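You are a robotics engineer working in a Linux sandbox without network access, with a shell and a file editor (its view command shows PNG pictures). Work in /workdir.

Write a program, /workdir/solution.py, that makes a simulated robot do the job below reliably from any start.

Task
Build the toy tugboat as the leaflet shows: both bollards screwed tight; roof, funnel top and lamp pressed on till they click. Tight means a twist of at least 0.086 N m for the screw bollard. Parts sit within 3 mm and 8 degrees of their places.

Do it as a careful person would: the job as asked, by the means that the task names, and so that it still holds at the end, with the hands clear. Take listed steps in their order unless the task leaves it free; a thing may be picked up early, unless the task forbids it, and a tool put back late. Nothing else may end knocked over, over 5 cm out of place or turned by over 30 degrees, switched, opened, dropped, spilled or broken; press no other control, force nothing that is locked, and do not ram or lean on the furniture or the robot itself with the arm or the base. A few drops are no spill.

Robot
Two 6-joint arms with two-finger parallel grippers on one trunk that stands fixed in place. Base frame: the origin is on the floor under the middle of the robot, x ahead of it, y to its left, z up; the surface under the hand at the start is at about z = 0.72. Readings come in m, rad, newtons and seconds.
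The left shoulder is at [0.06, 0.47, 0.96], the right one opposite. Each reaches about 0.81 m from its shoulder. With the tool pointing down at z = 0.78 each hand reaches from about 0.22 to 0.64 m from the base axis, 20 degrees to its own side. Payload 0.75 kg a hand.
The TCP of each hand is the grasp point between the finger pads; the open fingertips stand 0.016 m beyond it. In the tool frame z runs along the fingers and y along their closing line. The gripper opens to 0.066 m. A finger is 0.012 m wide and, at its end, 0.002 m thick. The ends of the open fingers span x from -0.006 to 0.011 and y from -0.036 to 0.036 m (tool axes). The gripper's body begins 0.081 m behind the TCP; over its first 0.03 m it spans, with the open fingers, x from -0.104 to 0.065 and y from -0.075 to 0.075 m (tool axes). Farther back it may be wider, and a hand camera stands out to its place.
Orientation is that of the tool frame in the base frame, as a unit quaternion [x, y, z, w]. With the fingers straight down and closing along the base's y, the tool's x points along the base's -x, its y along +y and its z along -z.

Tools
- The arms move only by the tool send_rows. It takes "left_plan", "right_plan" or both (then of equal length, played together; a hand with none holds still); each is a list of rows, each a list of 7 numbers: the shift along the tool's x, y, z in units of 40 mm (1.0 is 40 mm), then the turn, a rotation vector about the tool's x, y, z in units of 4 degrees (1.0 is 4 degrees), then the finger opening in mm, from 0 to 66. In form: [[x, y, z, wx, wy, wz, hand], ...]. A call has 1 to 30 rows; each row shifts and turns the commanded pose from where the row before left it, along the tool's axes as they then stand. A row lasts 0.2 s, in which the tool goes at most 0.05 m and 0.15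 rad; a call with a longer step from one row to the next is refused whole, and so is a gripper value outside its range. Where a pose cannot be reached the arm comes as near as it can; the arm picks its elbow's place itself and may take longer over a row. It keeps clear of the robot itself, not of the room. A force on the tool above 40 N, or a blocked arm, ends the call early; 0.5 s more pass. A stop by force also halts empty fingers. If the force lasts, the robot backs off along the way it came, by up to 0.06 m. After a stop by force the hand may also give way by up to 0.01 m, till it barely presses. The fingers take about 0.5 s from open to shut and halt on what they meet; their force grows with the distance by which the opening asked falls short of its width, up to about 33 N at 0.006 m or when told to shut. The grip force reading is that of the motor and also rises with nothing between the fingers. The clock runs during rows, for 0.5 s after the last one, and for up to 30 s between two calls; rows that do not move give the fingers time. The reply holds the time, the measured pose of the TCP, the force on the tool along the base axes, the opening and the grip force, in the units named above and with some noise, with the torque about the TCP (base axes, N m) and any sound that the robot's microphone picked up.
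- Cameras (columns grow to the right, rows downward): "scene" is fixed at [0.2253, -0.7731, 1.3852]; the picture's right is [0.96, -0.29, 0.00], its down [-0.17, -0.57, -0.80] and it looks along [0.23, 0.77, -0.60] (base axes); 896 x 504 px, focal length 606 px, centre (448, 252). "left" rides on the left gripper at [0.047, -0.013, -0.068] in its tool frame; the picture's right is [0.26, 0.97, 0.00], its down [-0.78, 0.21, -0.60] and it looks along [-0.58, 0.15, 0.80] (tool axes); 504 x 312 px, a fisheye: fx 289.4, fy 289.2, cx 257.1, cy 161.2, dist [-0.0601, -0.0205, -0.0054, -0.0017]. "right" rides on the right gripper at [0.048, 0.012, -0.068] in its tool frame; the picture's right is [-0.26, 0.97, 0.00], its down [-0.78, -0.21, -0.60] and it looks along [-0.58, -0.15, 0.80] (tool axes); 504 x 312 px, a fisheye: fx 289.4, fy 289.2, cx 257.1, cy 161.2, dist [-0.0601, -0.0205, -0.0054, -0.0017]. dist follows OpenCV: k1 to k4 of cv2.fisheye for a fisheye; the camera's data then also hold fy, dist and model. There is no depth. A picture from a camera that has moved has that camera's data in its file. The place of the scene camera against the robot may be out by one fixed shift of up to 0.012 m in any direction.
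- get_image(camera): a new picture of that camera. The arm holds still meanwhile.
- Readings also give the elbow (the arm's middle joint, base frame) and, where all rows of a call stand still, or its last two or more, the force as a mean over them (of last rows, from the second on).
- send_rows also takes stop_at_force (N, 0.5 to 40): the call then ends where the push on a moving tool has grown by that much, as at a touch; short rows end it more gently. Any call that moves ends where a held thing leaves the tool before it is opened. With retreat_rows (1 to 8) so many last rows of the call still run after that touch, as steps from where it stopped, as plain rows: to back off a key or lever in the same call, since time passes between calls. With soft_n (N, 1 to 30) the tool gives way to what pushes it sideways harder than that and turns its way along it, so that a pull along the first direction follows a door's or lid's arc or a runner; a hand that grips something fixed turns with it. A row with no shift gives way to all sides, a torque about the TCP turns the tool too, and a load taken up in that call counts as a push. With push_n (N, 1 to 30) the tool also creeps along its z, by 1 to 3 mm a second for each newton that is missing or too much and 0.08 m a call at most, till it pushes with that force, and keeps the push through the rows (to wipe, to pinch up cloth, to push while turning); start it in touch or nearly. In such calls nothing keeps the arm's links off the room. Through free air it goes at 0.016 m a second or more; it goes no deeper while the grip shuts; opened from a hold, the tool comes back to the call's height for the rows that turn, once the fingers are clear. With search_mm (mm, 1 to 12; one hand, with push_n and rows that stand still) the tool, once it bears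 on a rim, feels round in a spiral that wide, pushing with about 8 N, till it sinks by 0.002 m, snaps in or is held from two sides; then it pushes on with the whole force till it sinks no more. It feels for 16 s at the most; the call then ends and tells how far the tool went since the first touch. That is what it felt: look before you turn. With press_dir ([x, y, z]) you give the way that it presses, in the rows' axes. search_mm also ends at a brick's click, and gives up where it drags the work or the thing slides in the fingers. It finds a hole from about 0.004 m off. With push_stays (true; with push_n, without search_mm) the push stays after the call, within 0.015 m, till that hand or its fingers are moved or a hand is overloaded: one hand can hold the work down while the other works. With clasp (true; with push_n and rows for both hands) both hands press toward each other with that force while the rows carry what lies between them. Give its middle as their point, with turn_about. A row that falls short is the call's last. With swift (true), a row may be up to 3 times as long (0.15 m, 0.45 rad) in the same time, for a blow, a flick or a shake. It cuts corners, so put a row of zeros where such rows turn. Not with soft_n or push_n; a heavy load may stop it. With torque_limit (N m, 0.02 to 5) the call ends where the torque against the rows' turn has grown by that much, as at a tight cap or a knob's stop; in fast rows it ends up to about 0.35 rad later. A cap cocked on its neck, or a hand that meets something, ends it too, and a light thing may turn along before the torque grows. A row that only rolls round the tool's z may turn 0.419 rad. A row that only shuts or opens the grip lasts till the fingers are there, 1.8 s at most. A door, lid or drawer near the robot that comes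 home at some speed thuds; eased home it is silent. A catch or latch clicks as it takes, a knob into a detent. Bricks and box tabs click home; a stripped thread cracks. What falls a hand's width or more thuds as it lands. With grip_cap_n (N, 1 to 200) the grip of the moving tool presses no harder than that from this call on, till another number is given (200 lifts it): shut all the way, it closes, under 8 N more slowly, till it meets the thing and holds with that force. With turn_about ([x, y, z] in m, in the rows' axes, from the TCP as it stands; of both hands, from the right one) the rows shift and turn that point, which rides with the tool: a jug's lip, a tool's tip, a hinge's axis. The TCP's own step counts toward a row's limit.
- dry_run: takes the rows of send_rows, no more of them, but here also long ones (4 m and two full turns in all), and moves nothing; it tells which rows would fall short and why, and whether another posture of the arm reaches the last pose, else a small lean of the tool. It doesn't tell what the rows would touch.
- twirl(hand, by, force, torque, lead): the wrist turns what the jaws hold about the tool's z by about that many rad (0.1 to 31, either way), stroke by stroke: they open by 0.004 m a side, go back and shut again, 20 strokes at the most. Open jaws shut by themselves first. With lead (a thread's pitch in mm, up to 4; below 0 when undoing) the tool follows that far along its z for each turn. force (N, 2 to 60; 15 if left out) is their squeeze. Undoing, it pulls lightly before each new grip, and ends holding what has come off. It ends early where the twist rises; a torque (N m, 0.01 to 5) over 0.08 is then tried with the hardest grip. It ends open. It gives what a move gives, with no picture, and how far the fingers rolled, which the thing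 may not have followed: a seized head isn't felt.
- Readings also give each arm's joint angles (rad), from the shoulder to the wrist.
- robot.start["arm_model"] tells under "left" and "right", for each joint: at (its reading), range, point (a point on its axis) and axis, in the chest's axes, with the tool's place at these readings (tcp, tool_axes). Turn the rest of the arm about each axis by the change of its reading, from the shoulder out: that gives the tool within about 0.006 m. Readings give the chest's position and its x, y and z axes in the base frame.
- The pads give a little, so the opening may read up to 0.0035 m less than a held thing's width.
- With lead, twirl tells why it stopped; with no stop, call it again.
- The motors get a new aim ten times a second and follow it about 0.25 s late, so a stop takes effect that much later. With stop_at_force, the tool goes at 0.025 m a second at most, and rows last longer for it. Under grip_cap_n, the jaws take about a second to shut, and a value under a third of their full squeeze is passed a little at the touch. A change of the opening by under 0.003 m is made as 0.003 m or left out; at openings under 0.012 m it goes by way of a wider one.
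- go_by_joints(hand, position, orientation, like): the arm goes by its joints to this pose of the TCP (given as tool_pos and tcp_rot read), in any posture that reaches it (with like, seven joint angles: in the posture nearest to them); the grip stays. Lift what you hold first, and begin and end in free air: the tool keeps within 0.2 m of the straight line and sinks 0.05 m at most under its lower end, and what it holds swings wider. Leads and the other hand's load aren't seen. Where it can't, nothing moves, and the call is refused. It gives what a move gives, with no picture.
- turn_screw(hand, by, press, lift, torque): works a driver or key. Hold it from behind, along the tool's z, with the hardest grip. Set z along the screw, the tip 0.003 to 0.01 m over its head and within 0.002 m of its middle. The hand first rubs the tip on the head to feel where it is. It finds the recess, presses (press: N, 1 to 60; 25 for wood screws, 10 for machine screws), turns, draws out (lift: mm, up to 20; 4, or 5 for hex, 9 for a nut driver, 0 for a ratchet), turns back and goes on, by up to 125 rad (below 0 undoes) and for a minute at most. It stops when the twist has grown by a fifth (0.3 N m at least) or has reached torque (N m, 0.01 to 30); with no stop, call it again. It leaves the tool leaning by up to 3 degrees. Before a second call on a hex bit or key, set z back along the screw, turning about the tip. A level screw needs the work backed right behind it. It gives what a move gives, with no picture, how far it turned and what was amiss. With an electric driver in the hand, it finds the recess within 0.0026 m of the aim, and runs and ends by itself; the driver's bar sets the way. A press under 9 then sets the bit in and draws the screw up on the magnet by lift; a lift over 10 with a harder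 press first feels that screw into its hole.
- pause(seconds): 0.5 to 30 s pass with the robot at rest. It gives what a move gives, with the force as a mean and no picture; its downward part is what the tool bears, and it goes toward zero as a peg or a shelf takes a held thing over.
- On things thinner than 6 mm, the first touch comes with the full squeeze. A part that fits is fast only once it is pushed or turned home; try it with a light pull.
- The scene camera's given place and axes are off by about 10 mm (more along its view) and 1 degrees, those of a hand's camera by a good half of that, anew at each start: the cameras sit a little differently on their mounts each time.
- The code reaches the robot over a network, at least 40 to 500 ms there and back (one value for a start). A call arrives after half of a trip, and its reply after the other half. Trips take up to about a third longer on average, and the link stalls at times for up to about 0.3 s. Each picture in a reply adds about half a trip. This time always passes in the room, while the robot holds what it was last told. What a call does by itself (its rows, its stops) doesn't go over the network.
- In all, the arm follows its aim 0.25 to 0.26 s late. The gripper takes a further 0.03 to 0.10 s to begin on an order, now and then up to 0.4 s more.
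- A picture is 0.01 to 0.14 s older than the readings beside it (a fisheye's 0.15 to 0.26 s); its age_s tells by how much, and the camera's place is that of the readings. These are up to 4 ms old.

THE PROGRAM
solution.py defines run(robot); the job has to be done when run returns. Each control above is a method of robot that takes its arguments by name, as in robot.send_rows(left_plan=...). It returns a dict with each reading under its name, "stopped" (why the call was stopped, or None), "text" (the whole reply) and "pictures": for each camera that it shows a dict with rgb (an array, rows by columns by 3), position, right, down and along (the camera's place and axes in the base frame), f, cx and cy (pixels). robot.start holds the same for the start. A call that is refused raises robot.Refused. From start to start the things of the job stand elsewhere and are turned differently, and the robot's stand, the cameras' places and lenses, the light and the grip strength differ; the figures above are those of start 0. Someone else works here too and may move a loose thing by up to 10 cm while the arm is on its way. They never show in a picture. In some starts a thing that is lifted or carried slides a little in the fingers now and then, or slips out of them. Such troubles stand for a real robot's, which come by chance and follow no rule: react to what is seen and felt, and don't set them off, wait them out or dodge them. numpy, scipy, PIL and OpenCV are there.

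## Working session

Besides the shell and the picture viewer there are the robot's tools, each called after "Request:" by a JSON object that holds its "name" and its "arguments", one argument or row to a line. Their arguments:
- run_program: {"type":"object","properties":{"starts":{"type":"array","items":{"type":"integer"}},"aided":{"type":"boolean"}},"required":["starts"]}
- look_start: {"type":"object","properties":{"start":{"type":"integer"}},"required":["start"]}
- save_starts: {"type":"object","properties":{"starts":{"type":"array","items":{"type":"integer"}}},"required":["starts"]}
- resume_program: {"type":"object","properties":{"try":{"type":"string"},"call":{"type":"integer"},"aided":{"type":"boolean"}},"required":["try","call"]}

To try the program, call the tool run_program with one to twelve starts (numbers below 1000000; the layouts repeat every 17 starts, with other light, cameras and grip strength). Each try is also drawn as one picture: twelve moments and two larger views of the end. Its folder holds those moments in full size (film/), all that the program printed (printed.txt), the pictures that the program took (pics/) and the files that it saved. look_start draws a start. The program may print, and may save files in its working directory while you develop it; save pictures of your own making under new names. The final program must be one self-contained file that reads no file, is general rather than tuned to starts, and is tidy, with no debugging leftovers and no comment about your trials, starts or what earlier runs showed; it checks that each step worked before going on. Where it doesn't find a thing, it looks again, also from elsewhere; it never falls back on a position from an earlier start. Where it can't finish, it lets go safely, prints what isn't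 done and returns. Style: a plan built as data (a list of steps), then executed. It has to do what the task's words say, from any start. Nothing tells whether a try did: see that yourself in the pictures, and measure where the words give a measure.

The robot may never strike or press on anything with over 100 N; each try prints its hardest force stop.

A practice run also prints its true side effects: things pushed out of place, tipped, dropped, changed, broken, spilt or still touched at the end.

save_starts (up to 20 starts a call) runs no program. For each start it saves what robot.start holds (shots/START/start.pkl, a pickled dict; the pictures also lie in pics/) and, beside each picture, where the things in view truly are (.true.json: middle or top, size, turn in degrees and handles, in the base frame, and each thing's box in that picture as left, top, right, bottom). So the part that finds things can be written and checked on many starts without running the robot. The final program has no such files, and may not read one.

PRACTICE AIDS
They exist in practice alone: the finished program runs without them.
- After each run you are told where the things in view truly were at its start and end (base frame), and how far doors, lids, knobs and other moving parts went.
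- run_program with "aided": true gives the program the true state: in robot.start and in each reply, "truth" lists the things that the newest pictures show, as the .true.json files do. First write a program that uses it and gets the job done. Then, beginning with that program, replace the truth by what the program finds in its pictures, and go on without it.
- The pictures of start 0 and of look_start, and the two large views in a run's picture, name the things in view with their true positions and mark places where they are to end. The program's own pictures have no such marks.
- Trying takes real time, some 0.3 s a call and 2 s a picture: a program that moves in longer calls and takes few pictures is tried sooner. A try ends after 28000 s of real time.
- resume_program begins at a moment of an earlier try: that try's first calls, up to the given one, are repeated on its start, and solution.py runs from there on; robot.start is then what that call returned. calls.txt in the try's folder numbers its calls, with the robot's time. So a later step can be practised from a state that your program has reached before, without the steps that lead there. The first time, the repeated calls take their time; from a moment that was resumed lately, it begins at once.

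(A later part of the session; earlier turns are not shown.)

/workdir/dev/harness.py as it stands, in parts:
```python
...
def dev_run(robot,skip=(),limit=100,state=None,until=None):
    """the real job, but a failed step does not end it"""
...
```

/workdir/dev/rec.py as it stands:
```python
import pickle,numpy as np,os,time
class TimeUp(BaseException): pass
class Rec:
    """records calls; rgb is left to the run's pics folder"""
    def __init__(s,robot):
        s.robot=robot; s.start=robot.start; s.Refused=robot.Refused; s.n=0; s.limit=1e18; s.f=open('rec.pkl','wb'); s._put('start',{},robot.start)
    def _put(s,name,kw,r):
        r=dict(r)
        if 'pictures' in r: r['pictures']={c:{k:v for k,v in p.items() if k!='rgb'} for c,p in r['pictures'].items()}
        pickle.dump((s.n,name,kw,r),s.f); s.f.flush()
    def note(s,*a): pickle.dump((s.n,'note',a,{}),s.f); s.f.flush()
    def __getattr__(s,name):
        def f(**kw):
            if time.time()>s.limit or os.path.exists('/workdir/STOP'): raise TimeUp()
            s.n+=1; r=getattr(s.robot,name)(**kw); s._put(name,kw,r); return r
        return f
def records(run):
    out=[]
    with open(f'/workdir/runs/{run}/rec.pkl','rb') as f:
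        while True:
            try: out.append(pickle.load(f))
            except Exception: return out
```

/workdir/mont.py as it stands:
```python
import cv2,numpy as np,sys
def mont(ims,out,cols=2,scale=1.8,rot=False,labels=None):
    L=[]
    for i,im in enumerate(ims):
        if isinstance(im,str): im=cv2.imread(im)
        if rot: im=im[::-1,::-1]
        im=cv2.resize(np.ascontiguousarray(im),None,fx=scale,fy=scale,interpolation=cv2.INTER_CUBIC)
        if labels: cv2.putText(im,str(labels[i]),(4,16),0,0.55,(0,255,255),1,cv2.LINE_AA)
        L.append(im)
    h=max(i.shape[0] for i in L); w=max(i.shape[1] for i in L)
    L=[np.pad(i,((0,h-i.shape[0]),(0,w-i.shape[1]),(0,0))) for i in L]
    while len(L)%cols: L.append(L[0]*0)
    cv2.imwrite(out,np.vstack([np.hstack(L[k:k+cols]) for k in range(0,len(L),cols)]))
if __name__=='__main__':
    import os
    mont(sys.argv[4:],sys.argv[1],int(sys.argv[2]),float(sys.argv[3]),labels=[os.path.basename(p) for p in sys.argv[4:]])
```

```bash
cd /workdir; cat src/plan.py; cat src/steps.py
```

```text
from bench import *
# ---------------------------------------------------------------- choosing grips

FINGER_TOLL = np.array([np.inf, 14, 6, 2, 0.7, 0.2, 0])
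PALM_TOLL = np.array([np.inf, np.inf, 30, 10, 4, 1, 0])
RELAY_TOLL, CRAMPED, SWING_STEP = 7.0, 10.0, 0.13
STROKES = ((40 * MM, 7 * MM, 0.0), (40 * MM, 5 * MM, 1.5), (22 * MM, 3.3 * MM, 5.0))
FINGER_END = np.concatenate([np.linspace(*FINGERS[1].vertices[edge], 100) for edge in FINGERS[1].edges[FINGERS[1].sharp]])
FINGER_END = FINGER_END[np.unique(np.round(FINGER_END / (0.5 * MM)), axis=0, return_index=True)[1]]
FINGER_END = FINGER_END[FINGER_END[:, 2] > 0]
PUSH_TURNS = Rotation.from_euler("ZYZ", np.random.default_rng(0).uniform((-1.2, 2.0, -np.pi), (1.2, np.pi, np.pi), (90000, 3))).as_matrix()
PICK_GAP, RELEASE_GAP, PICK_RISE = 4 * MM, 2 * MM, 30 * MM


def strain(arm, tools):
    """The toll for holding the tool in some poses; it grows near the ends of the joints' travel and near poses that failed."""
    joints = arm.joints_at(tools)
    near = np.stack([(joints[..., 1] - 1.12) / 0.11, (0.75 - joints[..., 2]) / 0.39, (0.7 - joints[..., 4]) / 0.44,
                     (joints[..., 4] - 1.7) / 0.4, (np.abs(joints[..., 3]) - 1.3) / 1.1, (np.abs(joints[..., 5]) - 2.2) / 0.75], -1)
    toll = 4 * (np.maximum(near, 0) ** 2).sum(-1) + 3 * (1 + tools[..., 2, 2]) + 0.05 * joints[..., 5] ** 2
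    for pose in arm.shunned:
        close = np.linalg.norm(tools[..., :2, 3] - pose[:2, 3], axis=-1) < 0.02
        toll += 4 * close * np.exp(-((tools[..., :3, :3] - pose[:3, :3]) ** 2).sum((-1, -2)) / 0.2)
    return np.where(((joints > JOINT_LOW) & (joints < JOINT_HIGH)).all(-1), toll, np.inf)


class Grips:
    """Ways to hold a part: poses of the tool in the part's frame, each with a width and a toll."""

    def __init__(self, kind, held=None):
        ways = [held] if held else [(tool, pinch.width, pinch.toll) for pinch in kind.pinches for tool in pinch.tools]
        self.kind, self.twins, self.held = kind, np.array(kind.twins), bool(held)
        self.tools, self.widths, self.tolls = map(np.array, zip(*ways))

    def possible(self, pose):
        """The pairs of a twin and a grip in which the hand comes from above and keeps clear of the part itself."""
        part = Part(self.kind, frame(rot=pose[:3, :3]))
        tools = part.pose @ self.twins[:, None] @ self.tools
        roll = np.abs(tools[..., 2, 1])
        twin, grip = np.nonzero((tools[..., 2, 2] < -0.2) & (roll < (0.36 if self.kind.repeats == ROUND else 0.75)))
        toll = self.tolls[grip] + 25 * np.maximum(roll[twin, grip] - 0.13, 0)
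        if self.held:
            return twin, grip, toll
        alone = Ground([part], floor=-1, corner=(-0.17, -0.17), size=(340, 340))
        for width in np.unique(self.widths[grip]):
            some = self.widths[grip] == width
            poses = tools[twin[some], grip[some]]
            gap, grazing = (2 * PICK_GAP, 30) if np.abs(poses[:, 2, 1]).min() > 0.25 else (PICK_GAP, np.inf)
            palm = np.concatenate([PALM_POINTS, PALM_POINTS * (1, -1, 1), paired(KNUCKLE_POINTS, width + 2 * gap)])
            toll[some] += PALM_TOLL[alone.room(poses, palm)] + np.where(alone.room(poses, paired(FINGER_POINTS, width + 2 * gap)), 0, grazing)
        keep = np.isfinite(toll)
        return twin[keep], grip[keep], toll[keep]


class Station:
    """A part's pose, with the least toll and the best twin for each arm and grip there."""

    def __init__(self, arms, grips, pose, rise=PICK_RISE, gap=PICK_GAP, possible=None):
        self.arms, self.grips, self.pose, self.gap = arms, grips, pose, gap
        self.twin, self.grip, toll = possible or grips.possible(pose)
        self.tools = pose @ grips.twins[self.twin] @ grips.tools[self.grip]
        self.tolls = np.array([toll + (strain(arm, self.tools) + strain(arm, lifted(self.tools, rise))) / 2 for arm in arms])

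    def among(self, ground):
        """Add the toll for coming near other things."""
        for arm, tolls in zip(self.arms, self.tolls):
            for width in np.unique(self.grips.widths):
                some, opening = np.isfinite(tolls) & (self.grips.widths[self.grip] == width), width + 2 * self.gap
                tolls[some] += FINGER_TOLL[ground.room(self.tools[some], paired(FINGER_POINTS, opening))]
                some &= np.isfinite(tolls)
                tolls[some] += PALM_TOLL[ground.room(self.tools[some], palm_points(arm, opening))]
        return self

    @property
    def least(self):
        least = np.full((len(self.arms), len(self.grips.tools)), np.inf)
        for row, tolls in zip(least, self.tolls):
            np.minimum.at(row, self.grip, tolls)
        return least

    def best_twin(self, arm, grip):
        return self.grips.twins[self.twin[np.where(self.grip == grip, self.tolls[arm], np.inf).argmin()]]


class Move:
    """One carry of a part: by which arm, in which grip, and to which spot on the board if not to its seat."""

    def __init__(self, part, start, end, relay=None, extra=0.0):
        tolls = start.least + end.least
        arm, grip = np.unravel_index(tolls.argmin(), tolls.shape)
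        self.part, self.relay, self.toll = part, relay, tolls.min() + extra
        if np.isfinite(self.toll):
            self.arm, self.width = start.arms[arm], start.grips.widths[grip]
            self.tool = start.best_twin(arm, grip) @ start.grips.tools[grip]


def free_spots(bench, ground, kind, rest):
    """Poses in which a part, lying as in `rest`, can be put down on the board with room around it."""
    on_end = abs(rest[2, 2]) > 0.9
    yaws = np.radians(np.arange(0, 360 / kind.repeats if on_end else 360, 30))
    rest = frame(rot=rest[:3, :3])
    rest = shifted(rest, -UP * carry(rest, kind.shape.vertices)[:, 2].min())
    places = [frame((x, y, 0), rot_z(yaw)) for x in np.arange(-0.28, 0.281, 0.035) for y in np.arange(-0.15, 0.151, 0.03) for yaw in yaws]
    places = np.array(places) @ rest
    corners = np.array(list(np.ndindex(2, 2, 2))) * (kind.shape.high - kind.shape.low) + kind.shape.low
    placed = corners @ places[:, :3, :3].transpose(0, 2, 1) + places[:, None, :3, 3]
    poses = bench.board.pose @ places[(np.abs(placed[..., :2]) < BOARD.shape.high[:2] - 8 * MM).all((1, 2))]
    for spot in bench.blocked:
        poses = poses[np.linalg.norm(poses[:, :2, 3] - spot[:2], axis=1) > 0.03]
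    return poses[ground.room(lifted(poses, 0.014), kind.shape.skin(7 * MM)) == AMPLE]


def best_spot(bench, ground, grips, arms, rests, toll_of, limit=np.inf):
    """The spot on the board for which `toll_of` its station is least."""
    stations = []
    for rest in rests:
        possible = grips.possible(rest)
        stations += [Station(arms, grips, pose, possible=possible) for pose in free_spots(bench, ground, grips.kind, rest)]
    bounds, best = [toll_of(station) for station in stations], (limit, None)
    for index in np.argsort(bounds)[:60]:
        if bounds[index] < best[0] - 0.5:
            best = min(best, (toll_of(stations[index].among(ground)), stations[index]), key=lambda pair: pair[0])
    return best[1]


def pick_toll(bench, part, ground):
    return Station(bench.arms, Grips(part.kind), part.pose).among(ground).least.min()


def plan_move(bench, part, seat, rise, coming=()):
    """The best next move of a part toward its seat: straight there, or to a spot where it can be gripped anew.

    With parts that are `coming` before it, the move is to a spot that they leave within reach."""
    grips, ground, arms = Grips(part.kind), bench.ground(part), bench.arms
    later = bench.ground(part, coming=coming) if coming else ground
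    start, end = Station(arms, grips, part.pose).among(ground), Station(arms, grips, seat, rise, RELEASE_GAP).among(later)
    move, first, last = Move(part, start, end, extra=np.inf if coming else 0.0), start.least, end.least
    limit = move.toll - RELAY_TOLL
    if limit > first.min() + last.min() + 1:
        rests = [rest for rest in part.kind.rests if rest[2, 2] > 0.9 or abs(rest[2, 2]) < 0.1 and not part.upright]
        for onward in (lambda least: (least + last).min(), lambda least: 50 + np.minimum(least.min(1), 9).sum()):
            spot = best_spot(bench, later, grips, arms, rests, lambda spot: (spot.least + first).min() + onward(spot.least), limit)
            if spot is not None:
                return Move(part, start, spot, spot.pose, RELAY_TOLL + onward(spot.least))
    return move


def plan_turn(bench, part, seat):
    """A grip in which a part can be turned on the spot toward a seat's heading, and by what share of the way."""
    grips, ground = Grips(part.kind), bench.ground(part)
    start, angle, choices = Station(bench.arms, grips, part.pose).among(ground), wrap(heading(seat) - heading(part.pose)), []
    for share in (1, 0.6, 0.3):
        end = Station(bench.arms, grips, spun(part.pose, angle * share, part.pose[:3, 3])).among(ground)
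        choices.append((Move(part, start, end, extra=10 / share + 4 * abs(angle) * share), share))
    move, share = min(choices, key=lambda choice: choice[0].toll)
    if not np.isfinite(move.toll):
        raise Setback(f"the {part.kind.name} cannot be turned")
    return move, share


def push_ends(bench, part, coming):
    """The shifts along the board that take a part to where it is easier to grip, with their tolls, the best first."""
    ground, later, grips = bench.ground(part), bench.ground(part, coming=coming), Grips(part.kind)
    skin, ends = part.shape.skin(4 * MM), []
    poses = [spun(part.pose, turn, part.middle) for turn in ((0,) if part.kind.repeats == ROUND and part.upright else (-0.25, 0.25))]
    possible = [grips.possible(pose) for pose in poses]

    def toll_at(shift, ground):
        return max(Station(bench.arms, grips, shifted(pose, shift), possible=ways).among(ground).least.min()
                   for pose, ways in zip(poses, possible))

    def on_board(shift):
        return (np.abs(carry(inverse(bench.board.pose), part.middle + shift)) < BOARD.shape.high - 0.01)[:2].all()

    limit = toll_at(np.zeros(3), later) - 3
    for way in (rot_z(angle)[:, 0] for angle in np.radians(range(0, 360, 10))):
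        before = np.inf
        for length in np.arange(0.02, 0.17, 0.015):
            room = ground.room(np.array([shifted(part.pose, way * gone + UP * 3 * MM) for gone in np.arange(0, length, 0.005)]), skin)
            if room.min() < min(room[0], 3) or on_board(0) and not on_board(way * length):
                break
            toll = toll_at(way * length, later)
            if coming and toll > RELAY_TOLL:
                toll = min(toll, toll_at(way * length, ground) + RELAY_TOLL)
            if toll < limit:
                ends.append((max(toll, min(before, toll + 10)) + 40 * length, way * length))
            if max(toll, before) < 3:
                break
            before = toll
    return sorted(ends, key=lambda end: end[0])[:8]


def stirs(bench, part):
    """Short shifts that only serve to make a part lie otherwise, with tolls that favour open ground within easy reach."""
    shifts = np.array([rot_z(angle) @ (0.035, 0, 0) for angle in np.radians(range(0, 360, 30))])
    depths = bench.ground(part).depth(np.array([shifted(part.pose, shift) for shift in shifts]), part.shape.skin(4 * MM))
    beyond = np.min([np.abs(np.hypot(*(part.middle + shifts - arm.base[:3, 3]).T[:2]) - 0.48) for arm in bench.arms], 0)
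    return sorted(zip(300 * depths + 100 * beyond, shifts), key=lambda end: end[0])


class Stroke:
    """The best way for a fingertip to push a part a little way along the board, or to draw it by its hollow.

    The tip goes `depth` below the part's top. A finger that leans over the part would ride up on it."""

    def __init__(self, arms, ground, part, shift, depth, limit):
        self.shift, self.depth, self.toll, self.arm = shift, depth, limit, None
        self.ground, self.alone = ground, Ground([part], floor=-1, corner=part.middle[:2] - 0.17, size=(340, 340))
        way, middle = unit(shift), np.append(part.middle[:2], part.top - depth)
        rear = middle + way * (((carry(part.pose, part.shape.vertices) - middle) @ way).min() - 2.5 * MM)
        for arm, side in ((arm, side) for side in (0, -0.55, 0.55, -1, 1) for arm in arms):
            opening, turns = abs(side) * WIDE_OPEN, rot_z(arm.bearing(middle)) @ PUSH_TURNS
            ends = paired(FINGER_END, opening)
            ends = ends[ends[:, 1] * side >= 0]
            turns = turns[arm.reaches(frames(middle - turns @ ends.mean(0), turns))][:3000]
            rise, ahead = turns[:, 2] @ ends.T, way @ turns @ ends.T
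            lowest = rise.min(1)
            rise -= lowest[:, None]
            below, level, above = (np.where(rise < depth + more * MM, ahead, -1) for more in (-1.5, 0, 1.5))
            overhang = 10 * np.maximum((above.max(1) - below.max(1)) / (3 * MM) - 0.3, 0) ** 2
            self.weigh(arm, opening, turns, ends[level.argmax(1)], rear - np.outer(lowest, UP), overhang, 0.0)
            if part.upright and part.kind.hollow and depth < 4 * MM:
                tips = (rise < depth) @ ends / (rise < depth).sum(1, keepdims=True)
                spare = part.kind.hollow - 2 * MM - (np.linalg.norm(ends - tips[:, None], axis=2) * (rise < depth)).max(1)
                spots = middle + np.outer(spare / 2, way) - np.outer(lowest, UP)
                self.weigh(arm, opening, turns, tips, spots, np.where(spare > 0, overhang + 1, np.inf), depth + MM)

    def weigh(self, arm, opening, turns, tips, spots, extra, dip):
        """Try turns of the tool, each with a tip over a spot and the tool's origin at the height of that spot."""
        tools = frames(spots - (turns @ tips[..., None])[..., 0] * (1, 1, 0), turns)
        tolls, fingers = np.zeros(len(tools)), paired(FINGER_POINTS, opening)
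        for poses in (tools, tools + frame(self.shift) - np.eye(4)):
            toll = np.maximum(strain(arm, poses), strain(arm, lifted(poses, PICK_RISE))) + extra + (opening > 0)
            for table, points in ((FINGER_TOLL, fingers), (PALM_TOLL, palm_points(arm, opening))):
                some = np.maximum(toll, tolls) < self.toll
                toll[some] += table[self.ground.room(poses[some], points)]
            tolls = np.maximum(tolls, toll)
        some = np.flatnonzero(tolls < self.toll)
        some = some[self.alone.room(lifted(tools[some], dip), fingers) > 0]
        if len(some):
            best = some[tolls[some].argmin()]
            self.toll, self.arm, self.opening, self.tool, self.tip = tolls[best], arm, opening, tools[best], tips[best]
            self.extra = extra[best], dip  #DEV


def plan_push(bench, part, ends):
    """The first of the strokes that take a part to the best of some ends, or None."""
    ground, best = bench.ground(part), (np.inf, None)
    for first, depth, extra in STROKES:
        for end_toll, shift in ends:
            length, strokes = np.linalg.norm(shift), []
            stops = np.array([0, *np.linspace(min(first, length), length, int(max(length - first, 0) / STROKES[0][0] + 1.9))]) / length
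            for start, stop in zip(stops, stops[1:]):
                there = Part(part.kind, shifted(part.pose, shift * start))
                strokes.append(Stroke(bench.arms, ground, there, shift * (stop - start), depth, best[0] - end_toll - extra - 0.5))
                if strokes[-1].arm is None:
                    break
            else:
                best = end_toll + extra + max(stroke.toll for stroke in strokes), strokes[0]
    return best[1]


def plan_swing(arms, ground, centre, opening):
    """The longest clockwise swing of a hand round an upright line: the arm, and its poses at steps of SWING_STEP."""
    swings = []
    for arm, tilt in ((arm, tilt) for arm in arms for tilt in np.radians(range(-20, 56, 5))):
        yaws = arm.bearing(centre) + np.arange(np.pi, -np.pi, -SWING_STEP)
        poses = np.array([frame(centre, tool_turn(yaw, tilt)) @ frame(-PAD) for yaw in yaws])
        tolls = np.maximum(strain(arm, poses), strain(arm, lifted(poses, PICK_RISE)))
        free = np.flatnonzero(tolls < 6)
        free = free[(ground.room(poses[free], paired(FINGER_POINTS, opening)) > 3) & (ground.room(poses[free], palm_points(arm, opening)) > 4)]
        for good in (free[tolls[free] < limit] for limit in (1.5, 2.5, 4, 6)):
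            for run in np.split(good, np.flatnonzero(np.diff(good) > 1) + 1):
                spare = max(len(run) - int(np.pi / SWING_STEP), 0) // 2
                run = run[spare:len(run) - spare]
                if len(run) > 6:
                    swings.append((len(run) * (1 - 1.2 * abs(tilt)) - 3 * tolls[run].max(), arm, poses[run]))
    if not swings:
        raise Setback("no hand can swing round the bollard")
    return max(swings, key=lambda swing: swing[0])[1:]
from plan import *
# ---------------------------------------------------------------- the plan

class Step:
    """A part to be fitted: on which part and where, how deep it goes in, and which of its points have to meet."""

    def __init__(self, name, kind, host, at, depth, fasten=None, marks=((0, 0, 0),), yaw=0.0, rests=0.0, wobbly=False):
        self.name, self.kind, self.host, self.fasten, self.rests, self.wobbly = name, kind, host, fasten, rests * MM, wobbly
        self.offset, self.depth, self.marks = frame(np.array(at) * MM, rot_z(yaw)), depth * MM, np.array(marks) * MM


def corners(length, width):
    return level(oblong(length, width), 0)


STEPS = [
    Step("aft ballast weight", WEIGHT, "hull", (POCKETS[0], 0, FLOOR), 4.4, marks=corners(14, 14)),
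    Step("fore ballast weight", WEIGHT, "hull", (POCKETS[1], 0, FLOOR), 4.4, marks=corners(14, 14)),
    Step("deck", DECK_PLATE, "hull", (-0.75, 0, RIM + 0.3), 20.2, marks=[(x, 0, 0) for x in HOLES]),
    Step("aft bollard", BOLLARD, "hull", (STUDS[0], 0, 49.7), 14.2, "screw", rests=7.2),
    Step("fore bollard", BOLLARD, "hull", (STUDS[1], 0, 49.7), 14.2, "screw", rests=7.2),
    Step("port barrel", BARREL, "deck", (*CUP, DECK), 6.4),
    Step("starboard barrel", BARREL, "deck", (CUP[0], -CUP[1], DECK), 6.4),
    Step("port life ring", LIFE_RING, "deck", (*PEG, DECK), 11.1),
    Step("starboard life ring", LIFE_RING, "deck", (PEG[0], -PEG[1], DECK), 11.1),
    Step("cabin", CABIN_BOX, "deck", (0.15, 0, DECK), 12.6, marks=corners(45, 23)),
    Step("lower red funnel ring", RED_RING, "cabin", (POST, 0, 36.3), 50.5),
    Step("white funnel ring", WHITE_RING, "cabin", (POST, 0, 50.3), 36.5),
    Step("upper red funnel ring", RED_RING, "cabin", (POST, 0, 64.3), 22.5),
    Step("funnel top", FUNNEL_TOP, "cabin", (POST, 0, 78.5), 8.3, "press", rests=1.5),
    Step("wheelhouse", WHEELHOUSE, "cabin", (26.95, 0, 36.3), 6.2, marks=corners(16, 19)),
    Step("roof", ROOF_PLATE, "wheelhouse", (0, 0, 31.6), 3.8, "press", corners(18, 21), rests=1.4),
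    Step("mast", MAST, "roof", (0, 0, 11.1), 11.2),
    Step("pennant", PENNANT, "mast", (0, 0, 26), 40.7, yaw=np.pi),
    Step("lamp", LAMP, "mast", (0, 0, 58.2), 8.5, "press", rests=1.7, wobbly=True),
    Step("paddle wheel", WHEEL, "hull", FORK, 27.0, marks=[(0, y, 0) for y in (-27, 27)]),
]
```

```bash
cd /workdir; cat > solution.py <<'E'
import sys; sys.path[:0]=['/workdir/dev']
from harness import *
def run(robot): dev_run(robot, limit=45)
E
```

```text
(no output)
```

Request:
{"name": "run_program", "arguments": {
  "starts": [124],
  "aided": true
}}

```text
start 124: the program ran to its end; ended at 1792 s after 939 calls; force stops 0; side effects: tg funnel top is still touched; picture: runs/049_start124/film.png
truly, at the start (base frame, m): ballast weight middle [0.552, -0.019, 0.738], turned 179.0 degrees; ballast weight middle [0.388, 0.139, 0.738], turned 5.0 degrees; toy tug deck middle [0.305, -0.115, 0.737], turned -89.0 degrees; toy tug cabin middle [0.538, -0.407, 0.771], turned 121.0 degrees; wheelhouse middle [0.435, -0.32, 0.746], turned -88.0 degrees; red funnel ring middle [0.548, -0.299, 0.735], turned -75.0 degrees; white funnel ring middle [0.355, -0.429, 0.735], turned -89.0 degrees; red funnel ring middle [0.391, -0.373, 0.735], turned -99.0 degrees; toy mast middle [0.275, -0.342, 0.761], turned -83.0 degrees; pennant middle [0.338, -0.339, 0.737], turned 134.0 degrees; life ring middle [0.405, 0.199, 0.733], turned -137.0 degrees; toy barrel middle [0.344, 0.109, 0.742], turned 0.0 degrees; life ring middle [0.28, 0.127, 0.733], turned -83.0 degrees; toy barrel middle [0.27, 0.068, 0.742], turned -95.0 degrees; paddle wheel middle [0.525, 0.165, 0.751], turned -89.0 degrees; screw bollard middle [0.501, 0.22, 0.738], turned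 5.0 degrees
truly, at the end (base frame, m): toy tug deck middle [0.459, -0.127, 0.781], turned -91.0 degrees; toy tug cabin middle [0.459, -0.126, 0.821], turned -91.0 degrees; wheelhouse middle [0.435, -0.32, 0.746], turned -88.0 degrees; red funnel ring middle [0.459, -0.1, 0.821], turned -103.0 degrees; white funnel ring middle [0.459, -0.1, 0.835], turned -1.0 degrees; red funnel ring middle [0.459, -0.1, 0.849], turned -97.0 degrees; toy mast middle [0.275, -0.342, 0.761], turned -83.0 degrees; pennant middle [0.338, -0.339, 0.737], turned 134.0 degrees; life ring middle [0.426, -0.05, 0.783], turned 134.0 degrees; toy barrel middle [0.43, -0.197, 0.792], turned 30.0 degrees; life ring middle [0.496, -0.051, 0.783], turned -134.0 degrees; toy barrel middle [0.487, -0.198, 0.792], turned -104.0 degrees; paddle wheel middle [0.525, 0.165, 0.751], turned -89.0 degrees; screw bollard middle [0.461, -0.018, 0.788], turned 23.0 degrees; screw bollard middle [0.458, -0.232, 0.788], turned -113.0 degrees; wheelhouse roof middle [0.412, -0.446, 0.739], turned -89.0 degrees
clearing the way: the ballast weight is not where it was
fore ballast weight: something is in the way of the ballast weight
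deck: the deck did not go in
deck: the deck is not where it was
TIME UP
undone ['funnel top', 'wheelhouse', 'roof', 'mast', 'pennant', 'lamp', 'paddle wheel'] astray []
```

```bash
cd /workdir; cp final_048.py solution.py; grep -vE "steer|stroke|in hand|seated" runs/049_start124/log.txt | cut -c1-220 | sed -n 1,170p
```

```text
  39   about? hull [1.12,0.67]
  39   about? deck [1.36,0.85]
  79   about? hull [1.12,0.67]
  79   about? deck [1.31,0.83]
  79   found red funnel ring 1.35 [392.0 -372.0 734.9] 0.00
  79   found red funnel ring 1.34 [548.7 -298.3 734.9] 0.00
  79   found bollard 1.33 [501.3 221.1 738.0] 0.00
  79   found roof 1.31 [413.2 -444.3 739.1] 0.00
  79   found pennant 1.30 [339.0 -338.1 736.8] 0.00
  79   found white funnel ring 1.28 [356.2 -427.5 734.9] 0.00
  79   found ballast weight 1.27 [388.7 139.4 737.6] 0.00
  79   found cabin 1.25 [538.3 -405.8 771.4] 0.00
  79   found wheelhouse 1.24 [435.8 -319.1 745.7] 0.00
  79   found funnel top 1.24 [276.6 -289.3 736.3] 0.00
  79   found lamp 1.24 [326.2 -388.0 735.3] 90.00
  79   found bollard 1.22 [514.7 109.6 738.0] 0.00
  79   found paddle wheel 1.19 [525.6 165.7 751.1] 0.00
  79   found barrel 1.18 [344.6 109.4 741.7] 0.00
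  79   found barrel 1.15 [270.6 68.2 741.7] 0.00
  79   found ballast weight 1.13 [552.7 -18.7 737.6] 0.00
  79   found mast 1.13 [276.3 -341.1 761.3] 0.00
  79   found life ring 1.12 [280.6 127.4 733.7] 0.00
  79   found life ring 1.00 [405.5 200.1 733.7] 0.00
  79 time survey 118 real 121 cpu 23
  79 == saved survey
  79 ballast weight push right 30.37 [-1.7 2.3 14.8] [0.0 40.0 0.0] toll 2.12 at [0.0 -16.6 9.0]
  84   look 0.83 trim [-0.2 -0.6 -0.8 0.0 -0.1 -0.0] part 0.67/99 [0.4 -0.2 -0.0 -0.0 0.0 0.2] None/boat/[-0.5 0.4 0.3] o0084
  84 !! setback clearing the way the ballast weight is not where it was
  87   rose 25.91 of 25.00 [6535.2 8808.9 11058.7 178.2 419.4 -55.6]
  99   seek [552.4 -18.4 743.0] [ballast weight] o0099 o0099 o0099
  99   found ballast weight 1.21 [552.1 -18.0 737.6] 0.00
  99 ballast weight push right 43.93 [-1.3 -32.9 15.9] [-6.9 39.4 0.0] toll 2.46 at [3.3 -18.5 8.3]
 102   look 0.78 trim [-0.5 -0.2 -0.7 -0.1 -0.2 -0.1] part 0.91/171 [0.3 -0.2 0.0 0.0 0.0 0.4] None/boat/[-0.5 0.6 0.4] o0102
 115   pushed 4.41 2.82 [-0.9 -3.8 4.3]
 116   rose 31.77 of 30.00 [6115.0 10315.3 9364.8 473.9 502.6 -358.6]
 129   seek [545.5 21.2 743.0] [ballast weight] o0129 o0129 o0129
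 129   found ballast weight 1.21 [551.9 11.9 737.6] 0.00
 129 ballast weight push left 32.04 [10.4 -33.9 6.6] [-6.9 39.4 0.0] toll 2.91 at [3.2 -18.4 9.6]
 132   look 0.90 trim [-0.7 -0.3 -0.3 0.0 -0.1 0.0] part 1.20/128 [0.7 -0.2 0.0 -0.0 -0.0 0.1] None/boat/[-1.2 -0.2 -0.5] o0132
 146   pushed 1.15 1.06 [-3.6 4.4 0.9]
 147   rose 29.77 of 30.00 [-8147.1 10724.4 7711.6 250.8 600.4 -533.1]
 158   seek [545.6 51.2 743.0] [ballast weight] o0158 o0158 o0158
 158   found ballast weight 1.17 [549.4 49.7 737.6] 0.00
 158 time clearing the way 318 real 349 cpu 87
 158 == saved clearing the way
 158 STEP aft ballast weight
 158 ballast weight left tilt -40.00 toll 3.65 
 161   look 0.84 trim [-0.1 -0.7 -0.5 0.1 0.1 0.1] part 1.15/206 [0.1 0.0 0.0 -0.0 0.0 -0.4] None/boat/[-1.4 -0.6 -0.7] o0161
 165   gripped 27.10 27.70 1.68 1.59
 166   look 0.71 trim [-0.2 -0.8 -0.3 0.1 0.1 0.1] host None/boat/[-1.4 -0.6 -0.7] o0166
 167   rose 27.67 of 30.00 [-5635.9 5521.1 20263.3 -791.6 308.0 -534.0]
 167   low route 13 [50.0 65.4 85.2 105.8 106.8 69.5 66.6]
 170   look 0.72 trim [-0.3 -0.5 0.1 -0.0 0.1 -0.0] host [0.0 -0.0 0.1 -0.0 -0.0 -0.0]/boat/[-1.3 -0.7 -0.8] o0170
 172   look 0.47 trim [-0.1 -0.6 0.0 -0.0 0.1 -0.0] host [0.0 -0.0 0.1 -0.0 -0.0 -0.0]/boat/[-1.2 -0.7 -0.8] o0172
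 181   put True -1.20 1.52
 183   opened 44.20 44.10 [-0.8 1.1 -1.8]
 184   rose 23.30 of 25.00 [-8141.2 10868.0 8412.7 -369.1 453.4 -1129.3]
 185   sits? 1.30 1.23 1.77 4.38 None/boat/[-1.2 -0.6 -0.9] o0185
 189   sits? 1.22 1.43 -0.37 1.70 None/boat/[-1.0 -0.9 -0.8] o0189
 189 time aft ballast weight 373 real 406 cpu 89
 189 == saved aft ballast weight
 189 STEP fore ballast weight
 189 ballast weight left tilt 25.00 toll 9.90 relay
 192   look 0.66 trim [-0.6 -0.6 -0.5 0.1 -0.1 0.0] part 1.01/219 [0.4 -0.8 0.0 0.0 -0.0 -0.2] None/boat/[-1.8 -0.7 -0.6] o0192
 196   gripped 27.10 27.70 1.02 0.88
 197   look 0.48 trim [-0.8 -0.7 -0.9 0.1 -0.1 0.0] host None/boat/[-1.0 -0.8 -0.8] o0197
 198   rose 27.77 of 30.00 [-8303.1 10668.8 8044.0 231.7 568.3 -561.1]
 198   low route 13 [59.9 90.1 91.2 82.4 53.6 49.0 49.0]
 201     slid? 0.02 0.33
 201   look 0.73 trim [-0.0 0.4 0.4 -0.1 -0.1 0.1] host None/boat/[-0.9 -0.8 -0.8] o0201
 203     slid? 0.03 1.47
 203   look 0.65 trim [-0.4 0.4 0.4 -0.1 -0.1 0.1] host None/boat/[-0.7 -0.9 -0.7] o0203
 205 !! setback fore ballast weight something is in the way of the ballast weight
 207   rose 24.66 of 25.00 [-12038.9 6047.6 17164.8 351.7 419.9 -922.3]
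 207   low route 5 [50.5 49.8 49.8]
 210   look 0.75 trim [0.0 0.1 0.2 0.0 -0.1 0.2] host None/boat/[-0.7 -1.1 -0.8] o0210
 212     slid? 0.04 0.24
 212   look 0.71 trim [-0.1 0.4 0.2 -0.0 -0.1 0.2] host None/boat/[-0.6 -1.3 -1.0] o0212
 217   opened 44.20 44.10 [-0.3 0.5 -0.1]
 218   rose 27.27 of 25.00 [-10779.3 6775.6 15808.6 320.8 426.8 -815.3]
 219   look 0.81 trim [0.1 0.4 0.1 0.0 -0.2 0.2] part 0.86/228 [-2.2 -0.1 -0.0 -0.0 -0.0 0.4] None/boat/[-0.7 -1.5 -0.9] o0219
 219 STEP fore ballast weight
 219 ballast weight right tilt 15.00 toll 0.67 
 224   look 0.80 trim [0.1 -0.0 -0.3 0.0 -0.1 -0.1] part 1.08/236 [0.6 -0.1 -0.0 0.0 0.0 0.1] None/boat/[-1.3 -1.3 -1.0] o0224
 230   gripped 27.10 27.70 1.04 -0.47
 231   look 0.79 trim [0.1 -0.2 -0.2 0.0 -0.1 -0.1] host None/boat/[-1.3 -1.4 -1.0] o0231
 232   rose 26.73 of 30.00 [10213.0 10518.3 8025.4 54.9 626.2 -339.3]
 232   low route 20 [52.7 74.1 90.2 90.7 91.1 89.5 84.9 84.7 72.5 71.3]
 235   look 0.88 trim [-0.3 -0.1 -0.3 0.1 -0.2 0.0] host [-0.0 -0.0 0.0 0.0 -0.0 0.0]/boat/[-1.5 -0.7 -0.8] o0235
 237     slid? 0.01 0.50
 237   look 0.76 trim [-0.2 -0.1 -0.3 0.1 -0.2 0.0] host [-0.0 -0.0 -0.0 0.0 0.0 0.0]/boat/[-1.6 -0.8 -0.7] o0237
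 244   put True -0.54 0.95
 246   opened 44.20 44.10 [0.1 -0.1 -0.6]
 247   rose 26.03 of 25.00 [7646.4 6685.1 14949.2 -155.2 469.5 534.8]
 248   sits? 1.23 0.45 0.65 0.09 None/boat/[-1.5 -0.8 -0.9] o0248
 248 time fore ballast weight 465 real 527 cpu 93
 248 == saved fore ballast weight
 248 STEP deck
 248 deck right tilt -0.00 toll 0.25 
 252   about? deck [0.92,0.71]
 252   look 0.80 trim [0.3 0.0 -0.3 -0.0 0.2 -0.1] part 0.91/622 [-4.1 1.5 0.0 0.0 -0.0 0.4] None/boat/[-1.0 -1.0 -0.9] o0252
 258   gripped 46.10 46.20 0.44 -0.00
 259   look 0.43 trim [0.6 0.4 0.4 -0.2 0.3 0.0] host None/boat/[-1.0 0.1 -0.8] o0259
 260   rose 30.26 of 30.00 [10057.4 5941.1 16762.1 -37.1 502.7 -322.8]
 260   low route 9 [60.5 89.3 109.2 110.3 112.5]
 263     slid? 0.02 0.27
 263   look 0.07 trim [0.3 0.0 0.4 -0.0 0.2 0.0] host [0.0 0.0 0.0 0.0 0.0 0.0]/boat/[-1.0 0.1 -0.8] o0263
 265     slid? 0.01 0.50
 265   look 0.23 trim [0.1 -0.1 -0.0 0.0 0.0 0.0] host [0.0 0.0 0.0 0.0 0.0 0.0]/boat/[-1.0 0.1 -0.8] o0265
 272     slid? 0.01 1.04
 272   look 0.30 trim [-0.0 -0.4 -0.4 0.1 -0.0 -0.1] host [0.0 0.0 0.0 0.0 0.0 0.0]/boat/[-1.0 0.1 -0.8] o0272
 276     slid? -0.00 0.70
 276   look 1.00 trim [0.0 -0.3 -0.3 0.0 0.1 -0.1] host [0.0 0.0 0.0 0.0 0.0 0.0]/boat/[-1.0 0.1 -0.8] o0276
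 277   put False 19.62 1.37
 280     slid? 0.01 1.13
 280   look 0.20 trim [-0.1 -0.3 -0.4 0.0 -0.0 -0.1] host [0.0 0.0 0.0 0.0 0.0 0.0]/boat/[-1.0 0.1 -0.8] o0280
 288     slid? 0.00 2.99
 288   look 0.29 trim [-0.0 -0.4 -0.2 0.0 0.1 -0.1] host [0.0 0.0 0.0 0.0 0.0 0.0]/boat/[-1.0 0.1 -0.8] o0288
 292     slid? 0.00 1.60
 292   look 0.31 trim [-0.1 -0.6 -0.3 0.1 0.0 -0.0] host [0.0 0.0 0.0 0.0 0.0 0.0]/boat/[-1.0 0.1 -0.8] o0292
 293   put False 20.06 0.53
 296     slid? 0.01 1.57
 296   look 0.26 trim [-0.1 -0.3 -0.2 -0.0 -0.0 -0.0] host [0.0 0.0 0.0 0.0 0.0 0.0]/boat/[-1.0 0.1 -0.8] o0296
 304     slid? -0.00 1.39
 304   look 0.20 trim [-0.2 -0.3 -0.3 -0.0 0.0 -0.1] host [0.0 0.0 0.0 0.0 0.0 0.0]/boat/[-1.0 0.1 -0.8] o0304
 308     slid? 0.01 2.24
 308   look 0.41 trim [-0.3 -0.4 -0.5 -0.0 0.0 -0.2] host [0.0 0.0 0.0 0.0 0.0 0.0]/boat/[-1.0 0.1 -0.8] o0308
 309   put False 19.69 1.40
 312     slid? -0.01 1.71
 312   look 0.14 trim [-0.3 -0.5 -0.5 0.0 0.0 -0.1] host [0.0 0.0 0.0 0.0 0.0 0.0]/boat/[-1.0 0.1 -0.8] o0312
 319     slid? 0.03 2.39
 319   look 0.60 trim [-0.3 -0.5 -0.5 0.0 0.0 -0.2] host [0.0 0.0 0.0 0.0 0.0 0.0]/boat/[-1.0 0.1 -0.8] o0319
 323     slid? 0.02 2.01
 323   look 0.55 trim [-0.3 -0.6 -0.4 0.0 0.0 -0.1] host [0.0 0.0 0.0 0.0 0.0 0.0]/boat/[-1.0 0.1 -0.8] o0323
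 324   put False 20.56 1.47
 324 !! setback deck the deck did not go in
 326   rose 24.44 of 25.00 [7424.4 7276.1 12095.4 -22.8 664.2 -462.8]
 326   low route 9 [107.1 104.7 86.0 57.5 43.9]
 329     slid? -0.00 0.44
 329   look 0.30 trim [0.6 0.3 -0.2 0.1 0.2 -0.0] host None/boat/[-1.0 -0.1 -0.9] o0329
 331     slid? 0.01 0.91
 331   look 0.37 trim [0.6 0.4 0.3 -0.0 0.2 0.0] host None/boat/[-0.9 1.0 -0.7] o0331
 335   opened 63.10 63.10 [1.1 0.6 0.1]
 336   rose 28.76 of 25.00 [9813.1 5893.8 17066.8 -8.2 450.5 -342.9]
 337   about? deck [0.86,0.68]
 337   look 0.88 trim [0.7 -0.1 -0.6 -0.0 0.2 -0.1] part 0.87/617 [-2.4 0.6 0.0 0.0 0.0 -0.1] None/boat/[-0.9 0.4 -0.6] o0337
 337 STEP deck
 337 deck right tilt -10.00 toll 1.27 
 340   about? deck [0.65,0.54]
 340   look 0.82 trim [0.3 0.2 -0.4 -0.1 0.2 0.1] part 0.64/907 [-3.3 -0.5 0.0 -0.0 0.0 0.2] None/boat/[-0.9 -0.4 -0.7] o0340
 340 !! setback deck the deck is not where it was
 341 STEP deck
 352   seek [311.4 -103.4 743.0] [deck] o0352 o0352 o0352
 352   found deck 1.17 [311.7 -80.4 737.7] 0.25
 352 deck right tilt -9.93 toll 1.36 
 355   about? deck [1.39,0.91]
 355   look 0.75 trim [0.0 -0.0 -0.2 0.0 0.0 -0.0] part 1.39/897 [-0.9 -0.2 0.0 -0.0 -0.0 -0.0] None/boat/[-0.8 -0.7 -0.8] o0355
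 359   gripped 46.10 46.20 1.47 1.56
 360   look 0.00 trim [0.1 0.2 -0.3 -0.0 0.0 -0.0] host None/boat/[-0.8 -1.2 -0.7] o0360
 361   rose 38.65 of 40.00 [9819.7 5602.5 17110.5 49.1 425.2 1417.6]
 361   low route 9 [69.6 90.9 111.1 111.1 112.3]
 364   look 1.00 trim [0.0 0.2 -0.4 0.0 0.0 -0.2] host [0.0 0.0 0.0 0.0 0.0 0.0]/boat/[-0.8 -1.2 -0.7] o0364
 366   look 1.00 trim [0.2 0.1 -0.4 0.0 0.1 -0.2] host [0.0 0.0 0.0 0.0 0.0 0.0]/boat/[-0.8 -1.2 -0.7] o0366
 374   put True 0.52 1.33
 376   opened 63.10 63.10 [-1.2 -0.9 -1.9]
 377   rose 26.23 of 25.00 [6881.7 7002.8 13264.5 52.0 583.6 1274.1]
 378   sits? 1.37 1.08 0.71 0.05 None/boat/[-0.3 -1.4 -0.7] o0378
 378 time deck 715 real 1026 cpu 114
 378 == saved deck
 378 STEP aft bollard
```

View /workdir/runs/049_start124/film.png

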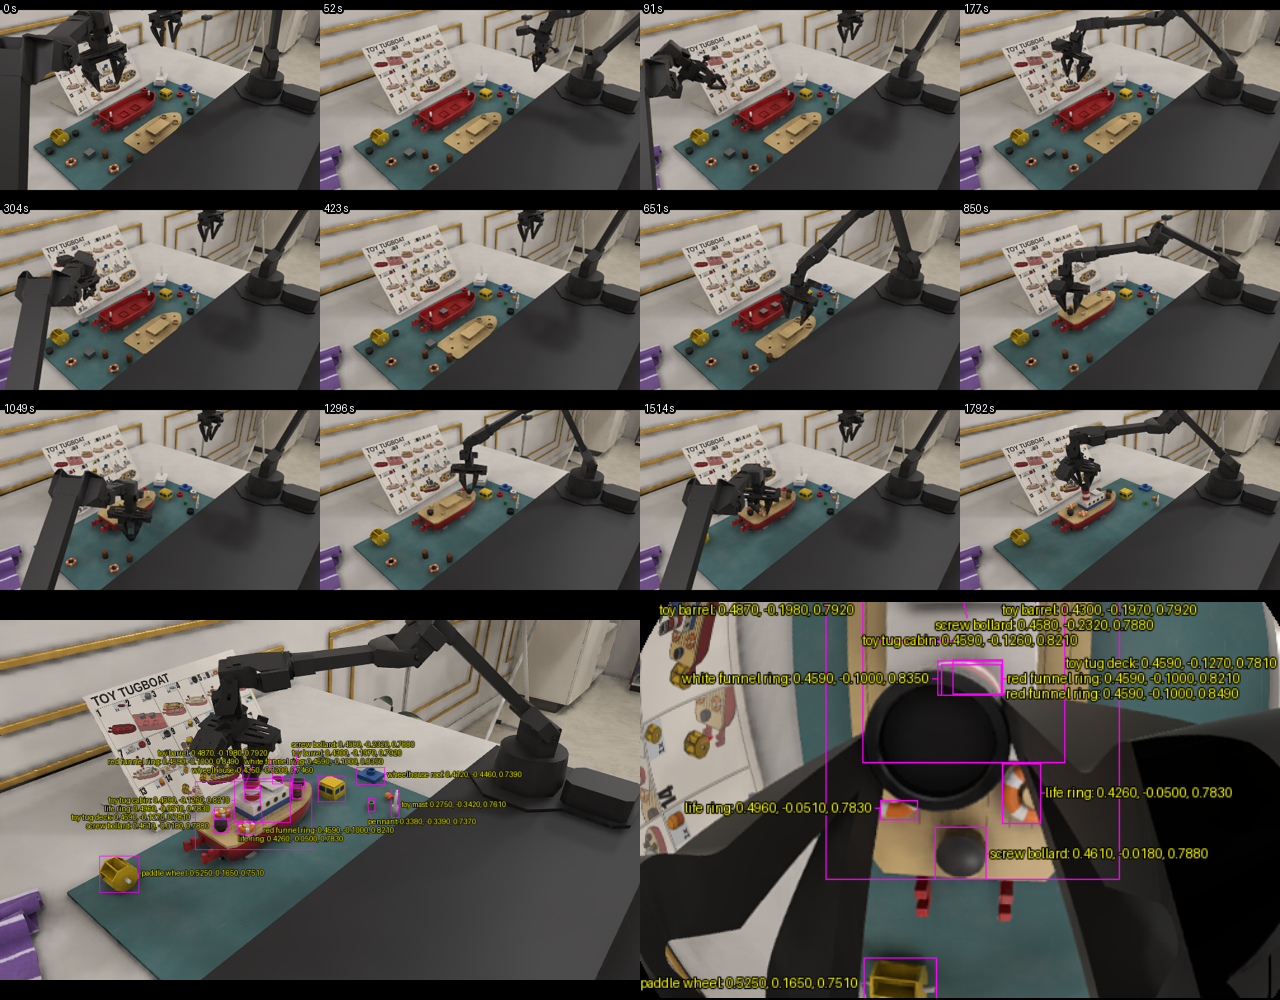

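```bash
cd /workdir; python3 mont.py v/a.png 2 1 runs/049_start124/o0252.jpg runs/049_start124/o0259.jpg runs/049_start124/o0337.jpg runs/049_start124/o0084.jpg; grep -vE "steer|stroke|in hand|seated|slid|rose|low route|opened" runs/049_start124/log.txt | cut -c1-200 | awk '$1>=378' | sed 's/trim \[[^]]*\]//; s/host .*boat.*\] //' | head -230
```

```text
 378   sits? 1.37 1.08 0.71 0.05 None/boat/[-0.3 -1.4 -0.7] o0378
 378 time deck 715 real 1026 cpu 114
 378 == saved deck
 378 STEP aft bollard
 378 bollard left tilt 15.00 toll 0.68 
 383   look 0.75  part 0.99/144 [-0.1 -0.5 -0.0 -0.0 -0.0 -0.0] None/boat/[-0.3 -1.0 -0.5] o0383
 388   gripped 24.20 25.10 0.72 -0.87
 389   look 0.73  o0389
 393   look 0.80  o0393
 395   look 0.77  o0395
 401   put True 6.60 0.37
 405   sits? 1.19 1.06 6.09 1.18 None/boat/[-0.7 -0.7 -0.4] o0405
 410   look 0.90  part 1.12/157 [-1.1 -0.7 0.9 -0.0 0.1 0.0] None/boat/[-1.4 -0.6 -0.3] o0410
 410   screw right 19 10.00 [-0.5 0.4 7.0 1.1 -0.1 0.0] to go 35.27
 513       stop the right arm was stopped: stopped in row 4 (right hand): the torque grew by the amount asked; the commanded pose is now the measured one
 524   sits? 1.12 0.37 0.38 0.31 None/boat/[-1.6 -0.6 -0.2] o0524
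 524 time aft bollard 1016 real 1547 cpu 118
 524 == saved aft bollard
 524 STEP fore bollard
 524 bollard left tilt 0.00 toll 7.80 relay
 529   look 0.95  part 1.18/141 [-0.0 0.1 0.0 -0.0 -0.0 0.0] None/boat/[-1.5 -0.4 -0.4] o0529
 533   gripped 24.00 25.10 0.36 -0.28
 534   look 0.74  o0534
 538   look 0.82  o0538
 540   look 0.79  o0540
 549   look 0.78  part 1.21/147 [-0.5 0.4 0.0 -0.0 0.0 0.0] None/boat/[-1.4 -0.4 -0.4] o0549
 549 bollard right tilt 0.00 toll 0.40 
 555   look 0.89  part 1.24/147 [-0.3 0.3 0.0 0.0 0.0 0.0] None/boat/[-1.5 -0.9 -0.4] o0555
 560   gripped 24.00 25.10 0.36 -2.10
 561   look 0.30  o0561
 565   look 0.90  o0565
 567   look 0.87  o0567
 572   put True 6.72 0.56
 576   sits? 1.12 0.84 5.86 0.28 None/boat/[-1.3 -0.4 -0.9] o0576
 579   look 0.95  part 1.19/153 [-0.3 -0.4 0.7 0.0 0.0 0.0] None/boat/[-1.3 -0.1 -1.1] o0579
 579   screw right 25 0.00 [0.4 -0.2 6.6 -0.2 0.0 -0.0] to go 33.07
 656       stop the right arm was stopped: stopped in row 3 (right hand): the torque grew by the amount asked; the commanded pose is now the measured one
 668   sits? 1.18 0.72 -0.28 0.27 None/boat/[-0.6 0.1 -1.2] o0668
 668 time fore bollard 1337 real 2025 cpu 125
 668 == saved fore bollard
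 668 STEP port barrel
 668 barrel right tilt -0.00 toll 0.22 
 671   look 0.86  part 0.97/201 [0.2 0.4 -0.0 0.0 -0.0 0.0] None/boat/[-0.6 0.1 -1.2] o0671
 677   gripped 18.50 19.40 2.00 -6.23
 678   look 0.74  o0678
 682   look 0.91  o0682
 684   look 0.93  o0684
 689   put True -0.27 0.75
 693   sits? 0.84 2.46 3.97 2.20 None/boat/[0.6 0.1 -1.4] o0693
 697   sits? 1.00 0.31 -0.10 1.07 None/boat/[0.5 0.1 -1.2] o0697
 697 time port barrel 1384 real 2086 cpu 129
 697 == saved port barrel
 697 STEP starboard barrel
 697 barrel right tilt 20.00 toll 0.65 
 700   look 0.89  part 1.14/267 [-0.1 -0.1 0.0 0.0 -0.0 0.0] None/boat/[0.6 0.1 -1.3] o0700
 705   gripped 18.50 19.40 0.68 0.67
 706   look 0.88  o0706
 710   look 0.79  o0710
 712   look 0.72  o0712
 719   put True -0.44 0.67
 723   sits? 1.01 1.29 0.76 3.97 None/boat/[0.1 0.3 -1.3] o0723
 723 time starboard barrel 1428 real 2151 cpu 133
 723 == saved starboard barrel
 723 STEP port life ring
 723 life ring right tilt 20.00 toll 0.78 
 727   look 0.89  part 0.96/195 [0.1 0.5 0.0 0.0 -0.0 -0.0] None/boat/[0.1 0.3 -1.3] o0727
 730   gripped 30.70 32.00 0.55 0.43
 731   look 1.00  o0731
 735   look 0.77  o0735
 737   look 0.87  o0737
 747   put True -0.41 0.43
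 751   sits? 0.85 1.53 -1.78 1.48 None/boat/[-0.2 0.1 -0.8] o0751
 751 time port life ring 1473 real 2220 cpu 136
 751 == saved port life ring
 751 STEP starboard life ring
 751 life ring left tilt 15.00 toll 0.80 
 757   look 1.00  part 1.08/184 [-0.3 -0.4 0.0 -0.0 0.0 0.0] None/boat/[-0.2 0.1 -0.8] o0757
 761   gripped 30.00 32.00 1.29 -0.46
 762   look 1.00  o0762
 766   look 0.85  o0766
 768   look 0.84  o0768
 775   put True -0.61 0.56
 779   sits? 0.88 2.48 0.04 0.31 None/boat/[0.8 -0.1 -1.0] o0779
 783   sits? 0.70 0.49 -0.02 1.52 None/boat/[0.4 -0.3 -0.9] o0783
 783 time starboard life ring 1524 real 2301 cpu 140
 783 == saved starboard life ring
 783 STEP cabin
 783 cabin right tilt -10.00 toll 0.68 
 789   look 0.92  part 1.10/752 [-0.2 -0.1 -0.0 -0.0 -0.0 -0.1] None/boat/[0.2 -0.3 -0.9] o0789
 795   gripped 55.00 55.70 0.55 0.10
 796   look 0.85  o0796
 801   look 0.89  o0801
 803   look 0.72  o0803
 812   put True 0.50 0.59
 816   sits? 1.15 0.37 0.30 0.61 None/boat/[0.5 -0.5 -0.9] o0816
 816 time cabin 1587 real 2373 cpu 144
 816 == saved cabin
 816 STEP lower red funnel ring
 816 red funnel ring right tilt -0.00 toll 0.42 
 820   look 0.71  part 1.28/241 [-0.3 1.3 0.0 0.0 -0.0 0.0] None/boat/[1.0 -0.9 -1.1] o0820
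 824   gripped 28.30 29.60 1.92 -0.30
 825   look 1.00  o0825
 829   look 0.80  o0829
 831   look 0.83  o0831
 846   put True -0.90 0.53
 850   sits? 1.04 0.35 -0.51 0.53 None/boat/[0.1 -0.2 -0.9] o0850
 850 time lower red funnel ring 1643 real 2458 cpu 148
 850 == saved lower red funnel ring
 850 STEP white funnel ring
 850 white funnel ring right tilt -10.00 toll 0.56 
 853   look 0.76  part 1.13/230 [0.6 0.4 0.0 -0.0 -0.0 -0.0] None/boat/[0.1 -0.2 -0.9] o0853
 858   gripped 28.10 29.60 1.18 0.52
 859   look 0.47  o0859
 863   look 0.82  o0863
 865   look 0.88  o0865
 878   put True -0.53 0.51
 882   sits? 1.12 0.72 2.43 2.30 None/boat/[-0.3 -0.0 -0.8] o0882
 886   sits? 1.12 0.93 -0.23 1.68 None/boat/[-0.4 -0.2 -0.7] o0886
 886 time white funnel ring 1704 real 2550 cpu 152
 886 == saved white funnel ring
 886 STEP upper red funnel ring
 886 red funnel ring right tilt -5.00 toll 0.44 
 889   look 0.83  part 1.18/244 [-0.2 0.0 0.0 -0.0 -0.0 -0.0] None/boat/[-0.4 -0.2 -0.7] o0889
 893   gripped 28.60 29.60 1.41 0.75
 894   look 0.85  o0894
 898   look 0.79  o0898
 900   look 0.80  o0900
 910   put True -1.09 0.83
 914   sits? 1.11 0.80 -1.16 0.10 None/boat/[0.0 -0.1 -1.0] o0914
 914 time upper red funnel ring 1751 real 2619 cpu 156
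 914 == saved upper red funnel ring
 914 STEP funnel top
 914 funnel top right tilt -10.00 toll 0.56 
 917   look 0.78  part 1.15/250 [0.1 0.0 0.0 0.0 -0.0 -0.0] None/boat/[0.0 -0.2 -1.0] o0917
 921   gripped 31.00 31.50 0.11 1.45
 922   look 0.71  o0922
 926   look 0.91  o0926
 928   look 0.93  o0928
 934   put True 0.62 0.35
 935   press 8 0.71 0.18 [1.5 2.8 12.4] {}
 936   press 13 0.60 0.26 [2.2 1.9 14.2] {}
 937   press 18 0.59 0.22 [0.5 -0.9 16.2] {}
 938   press 24 0.50 0.16 [-1.5 -0.9 19.0] {}
 939   press 30 -0.80 0.19 [2.0 0.7 21.4] {}
```

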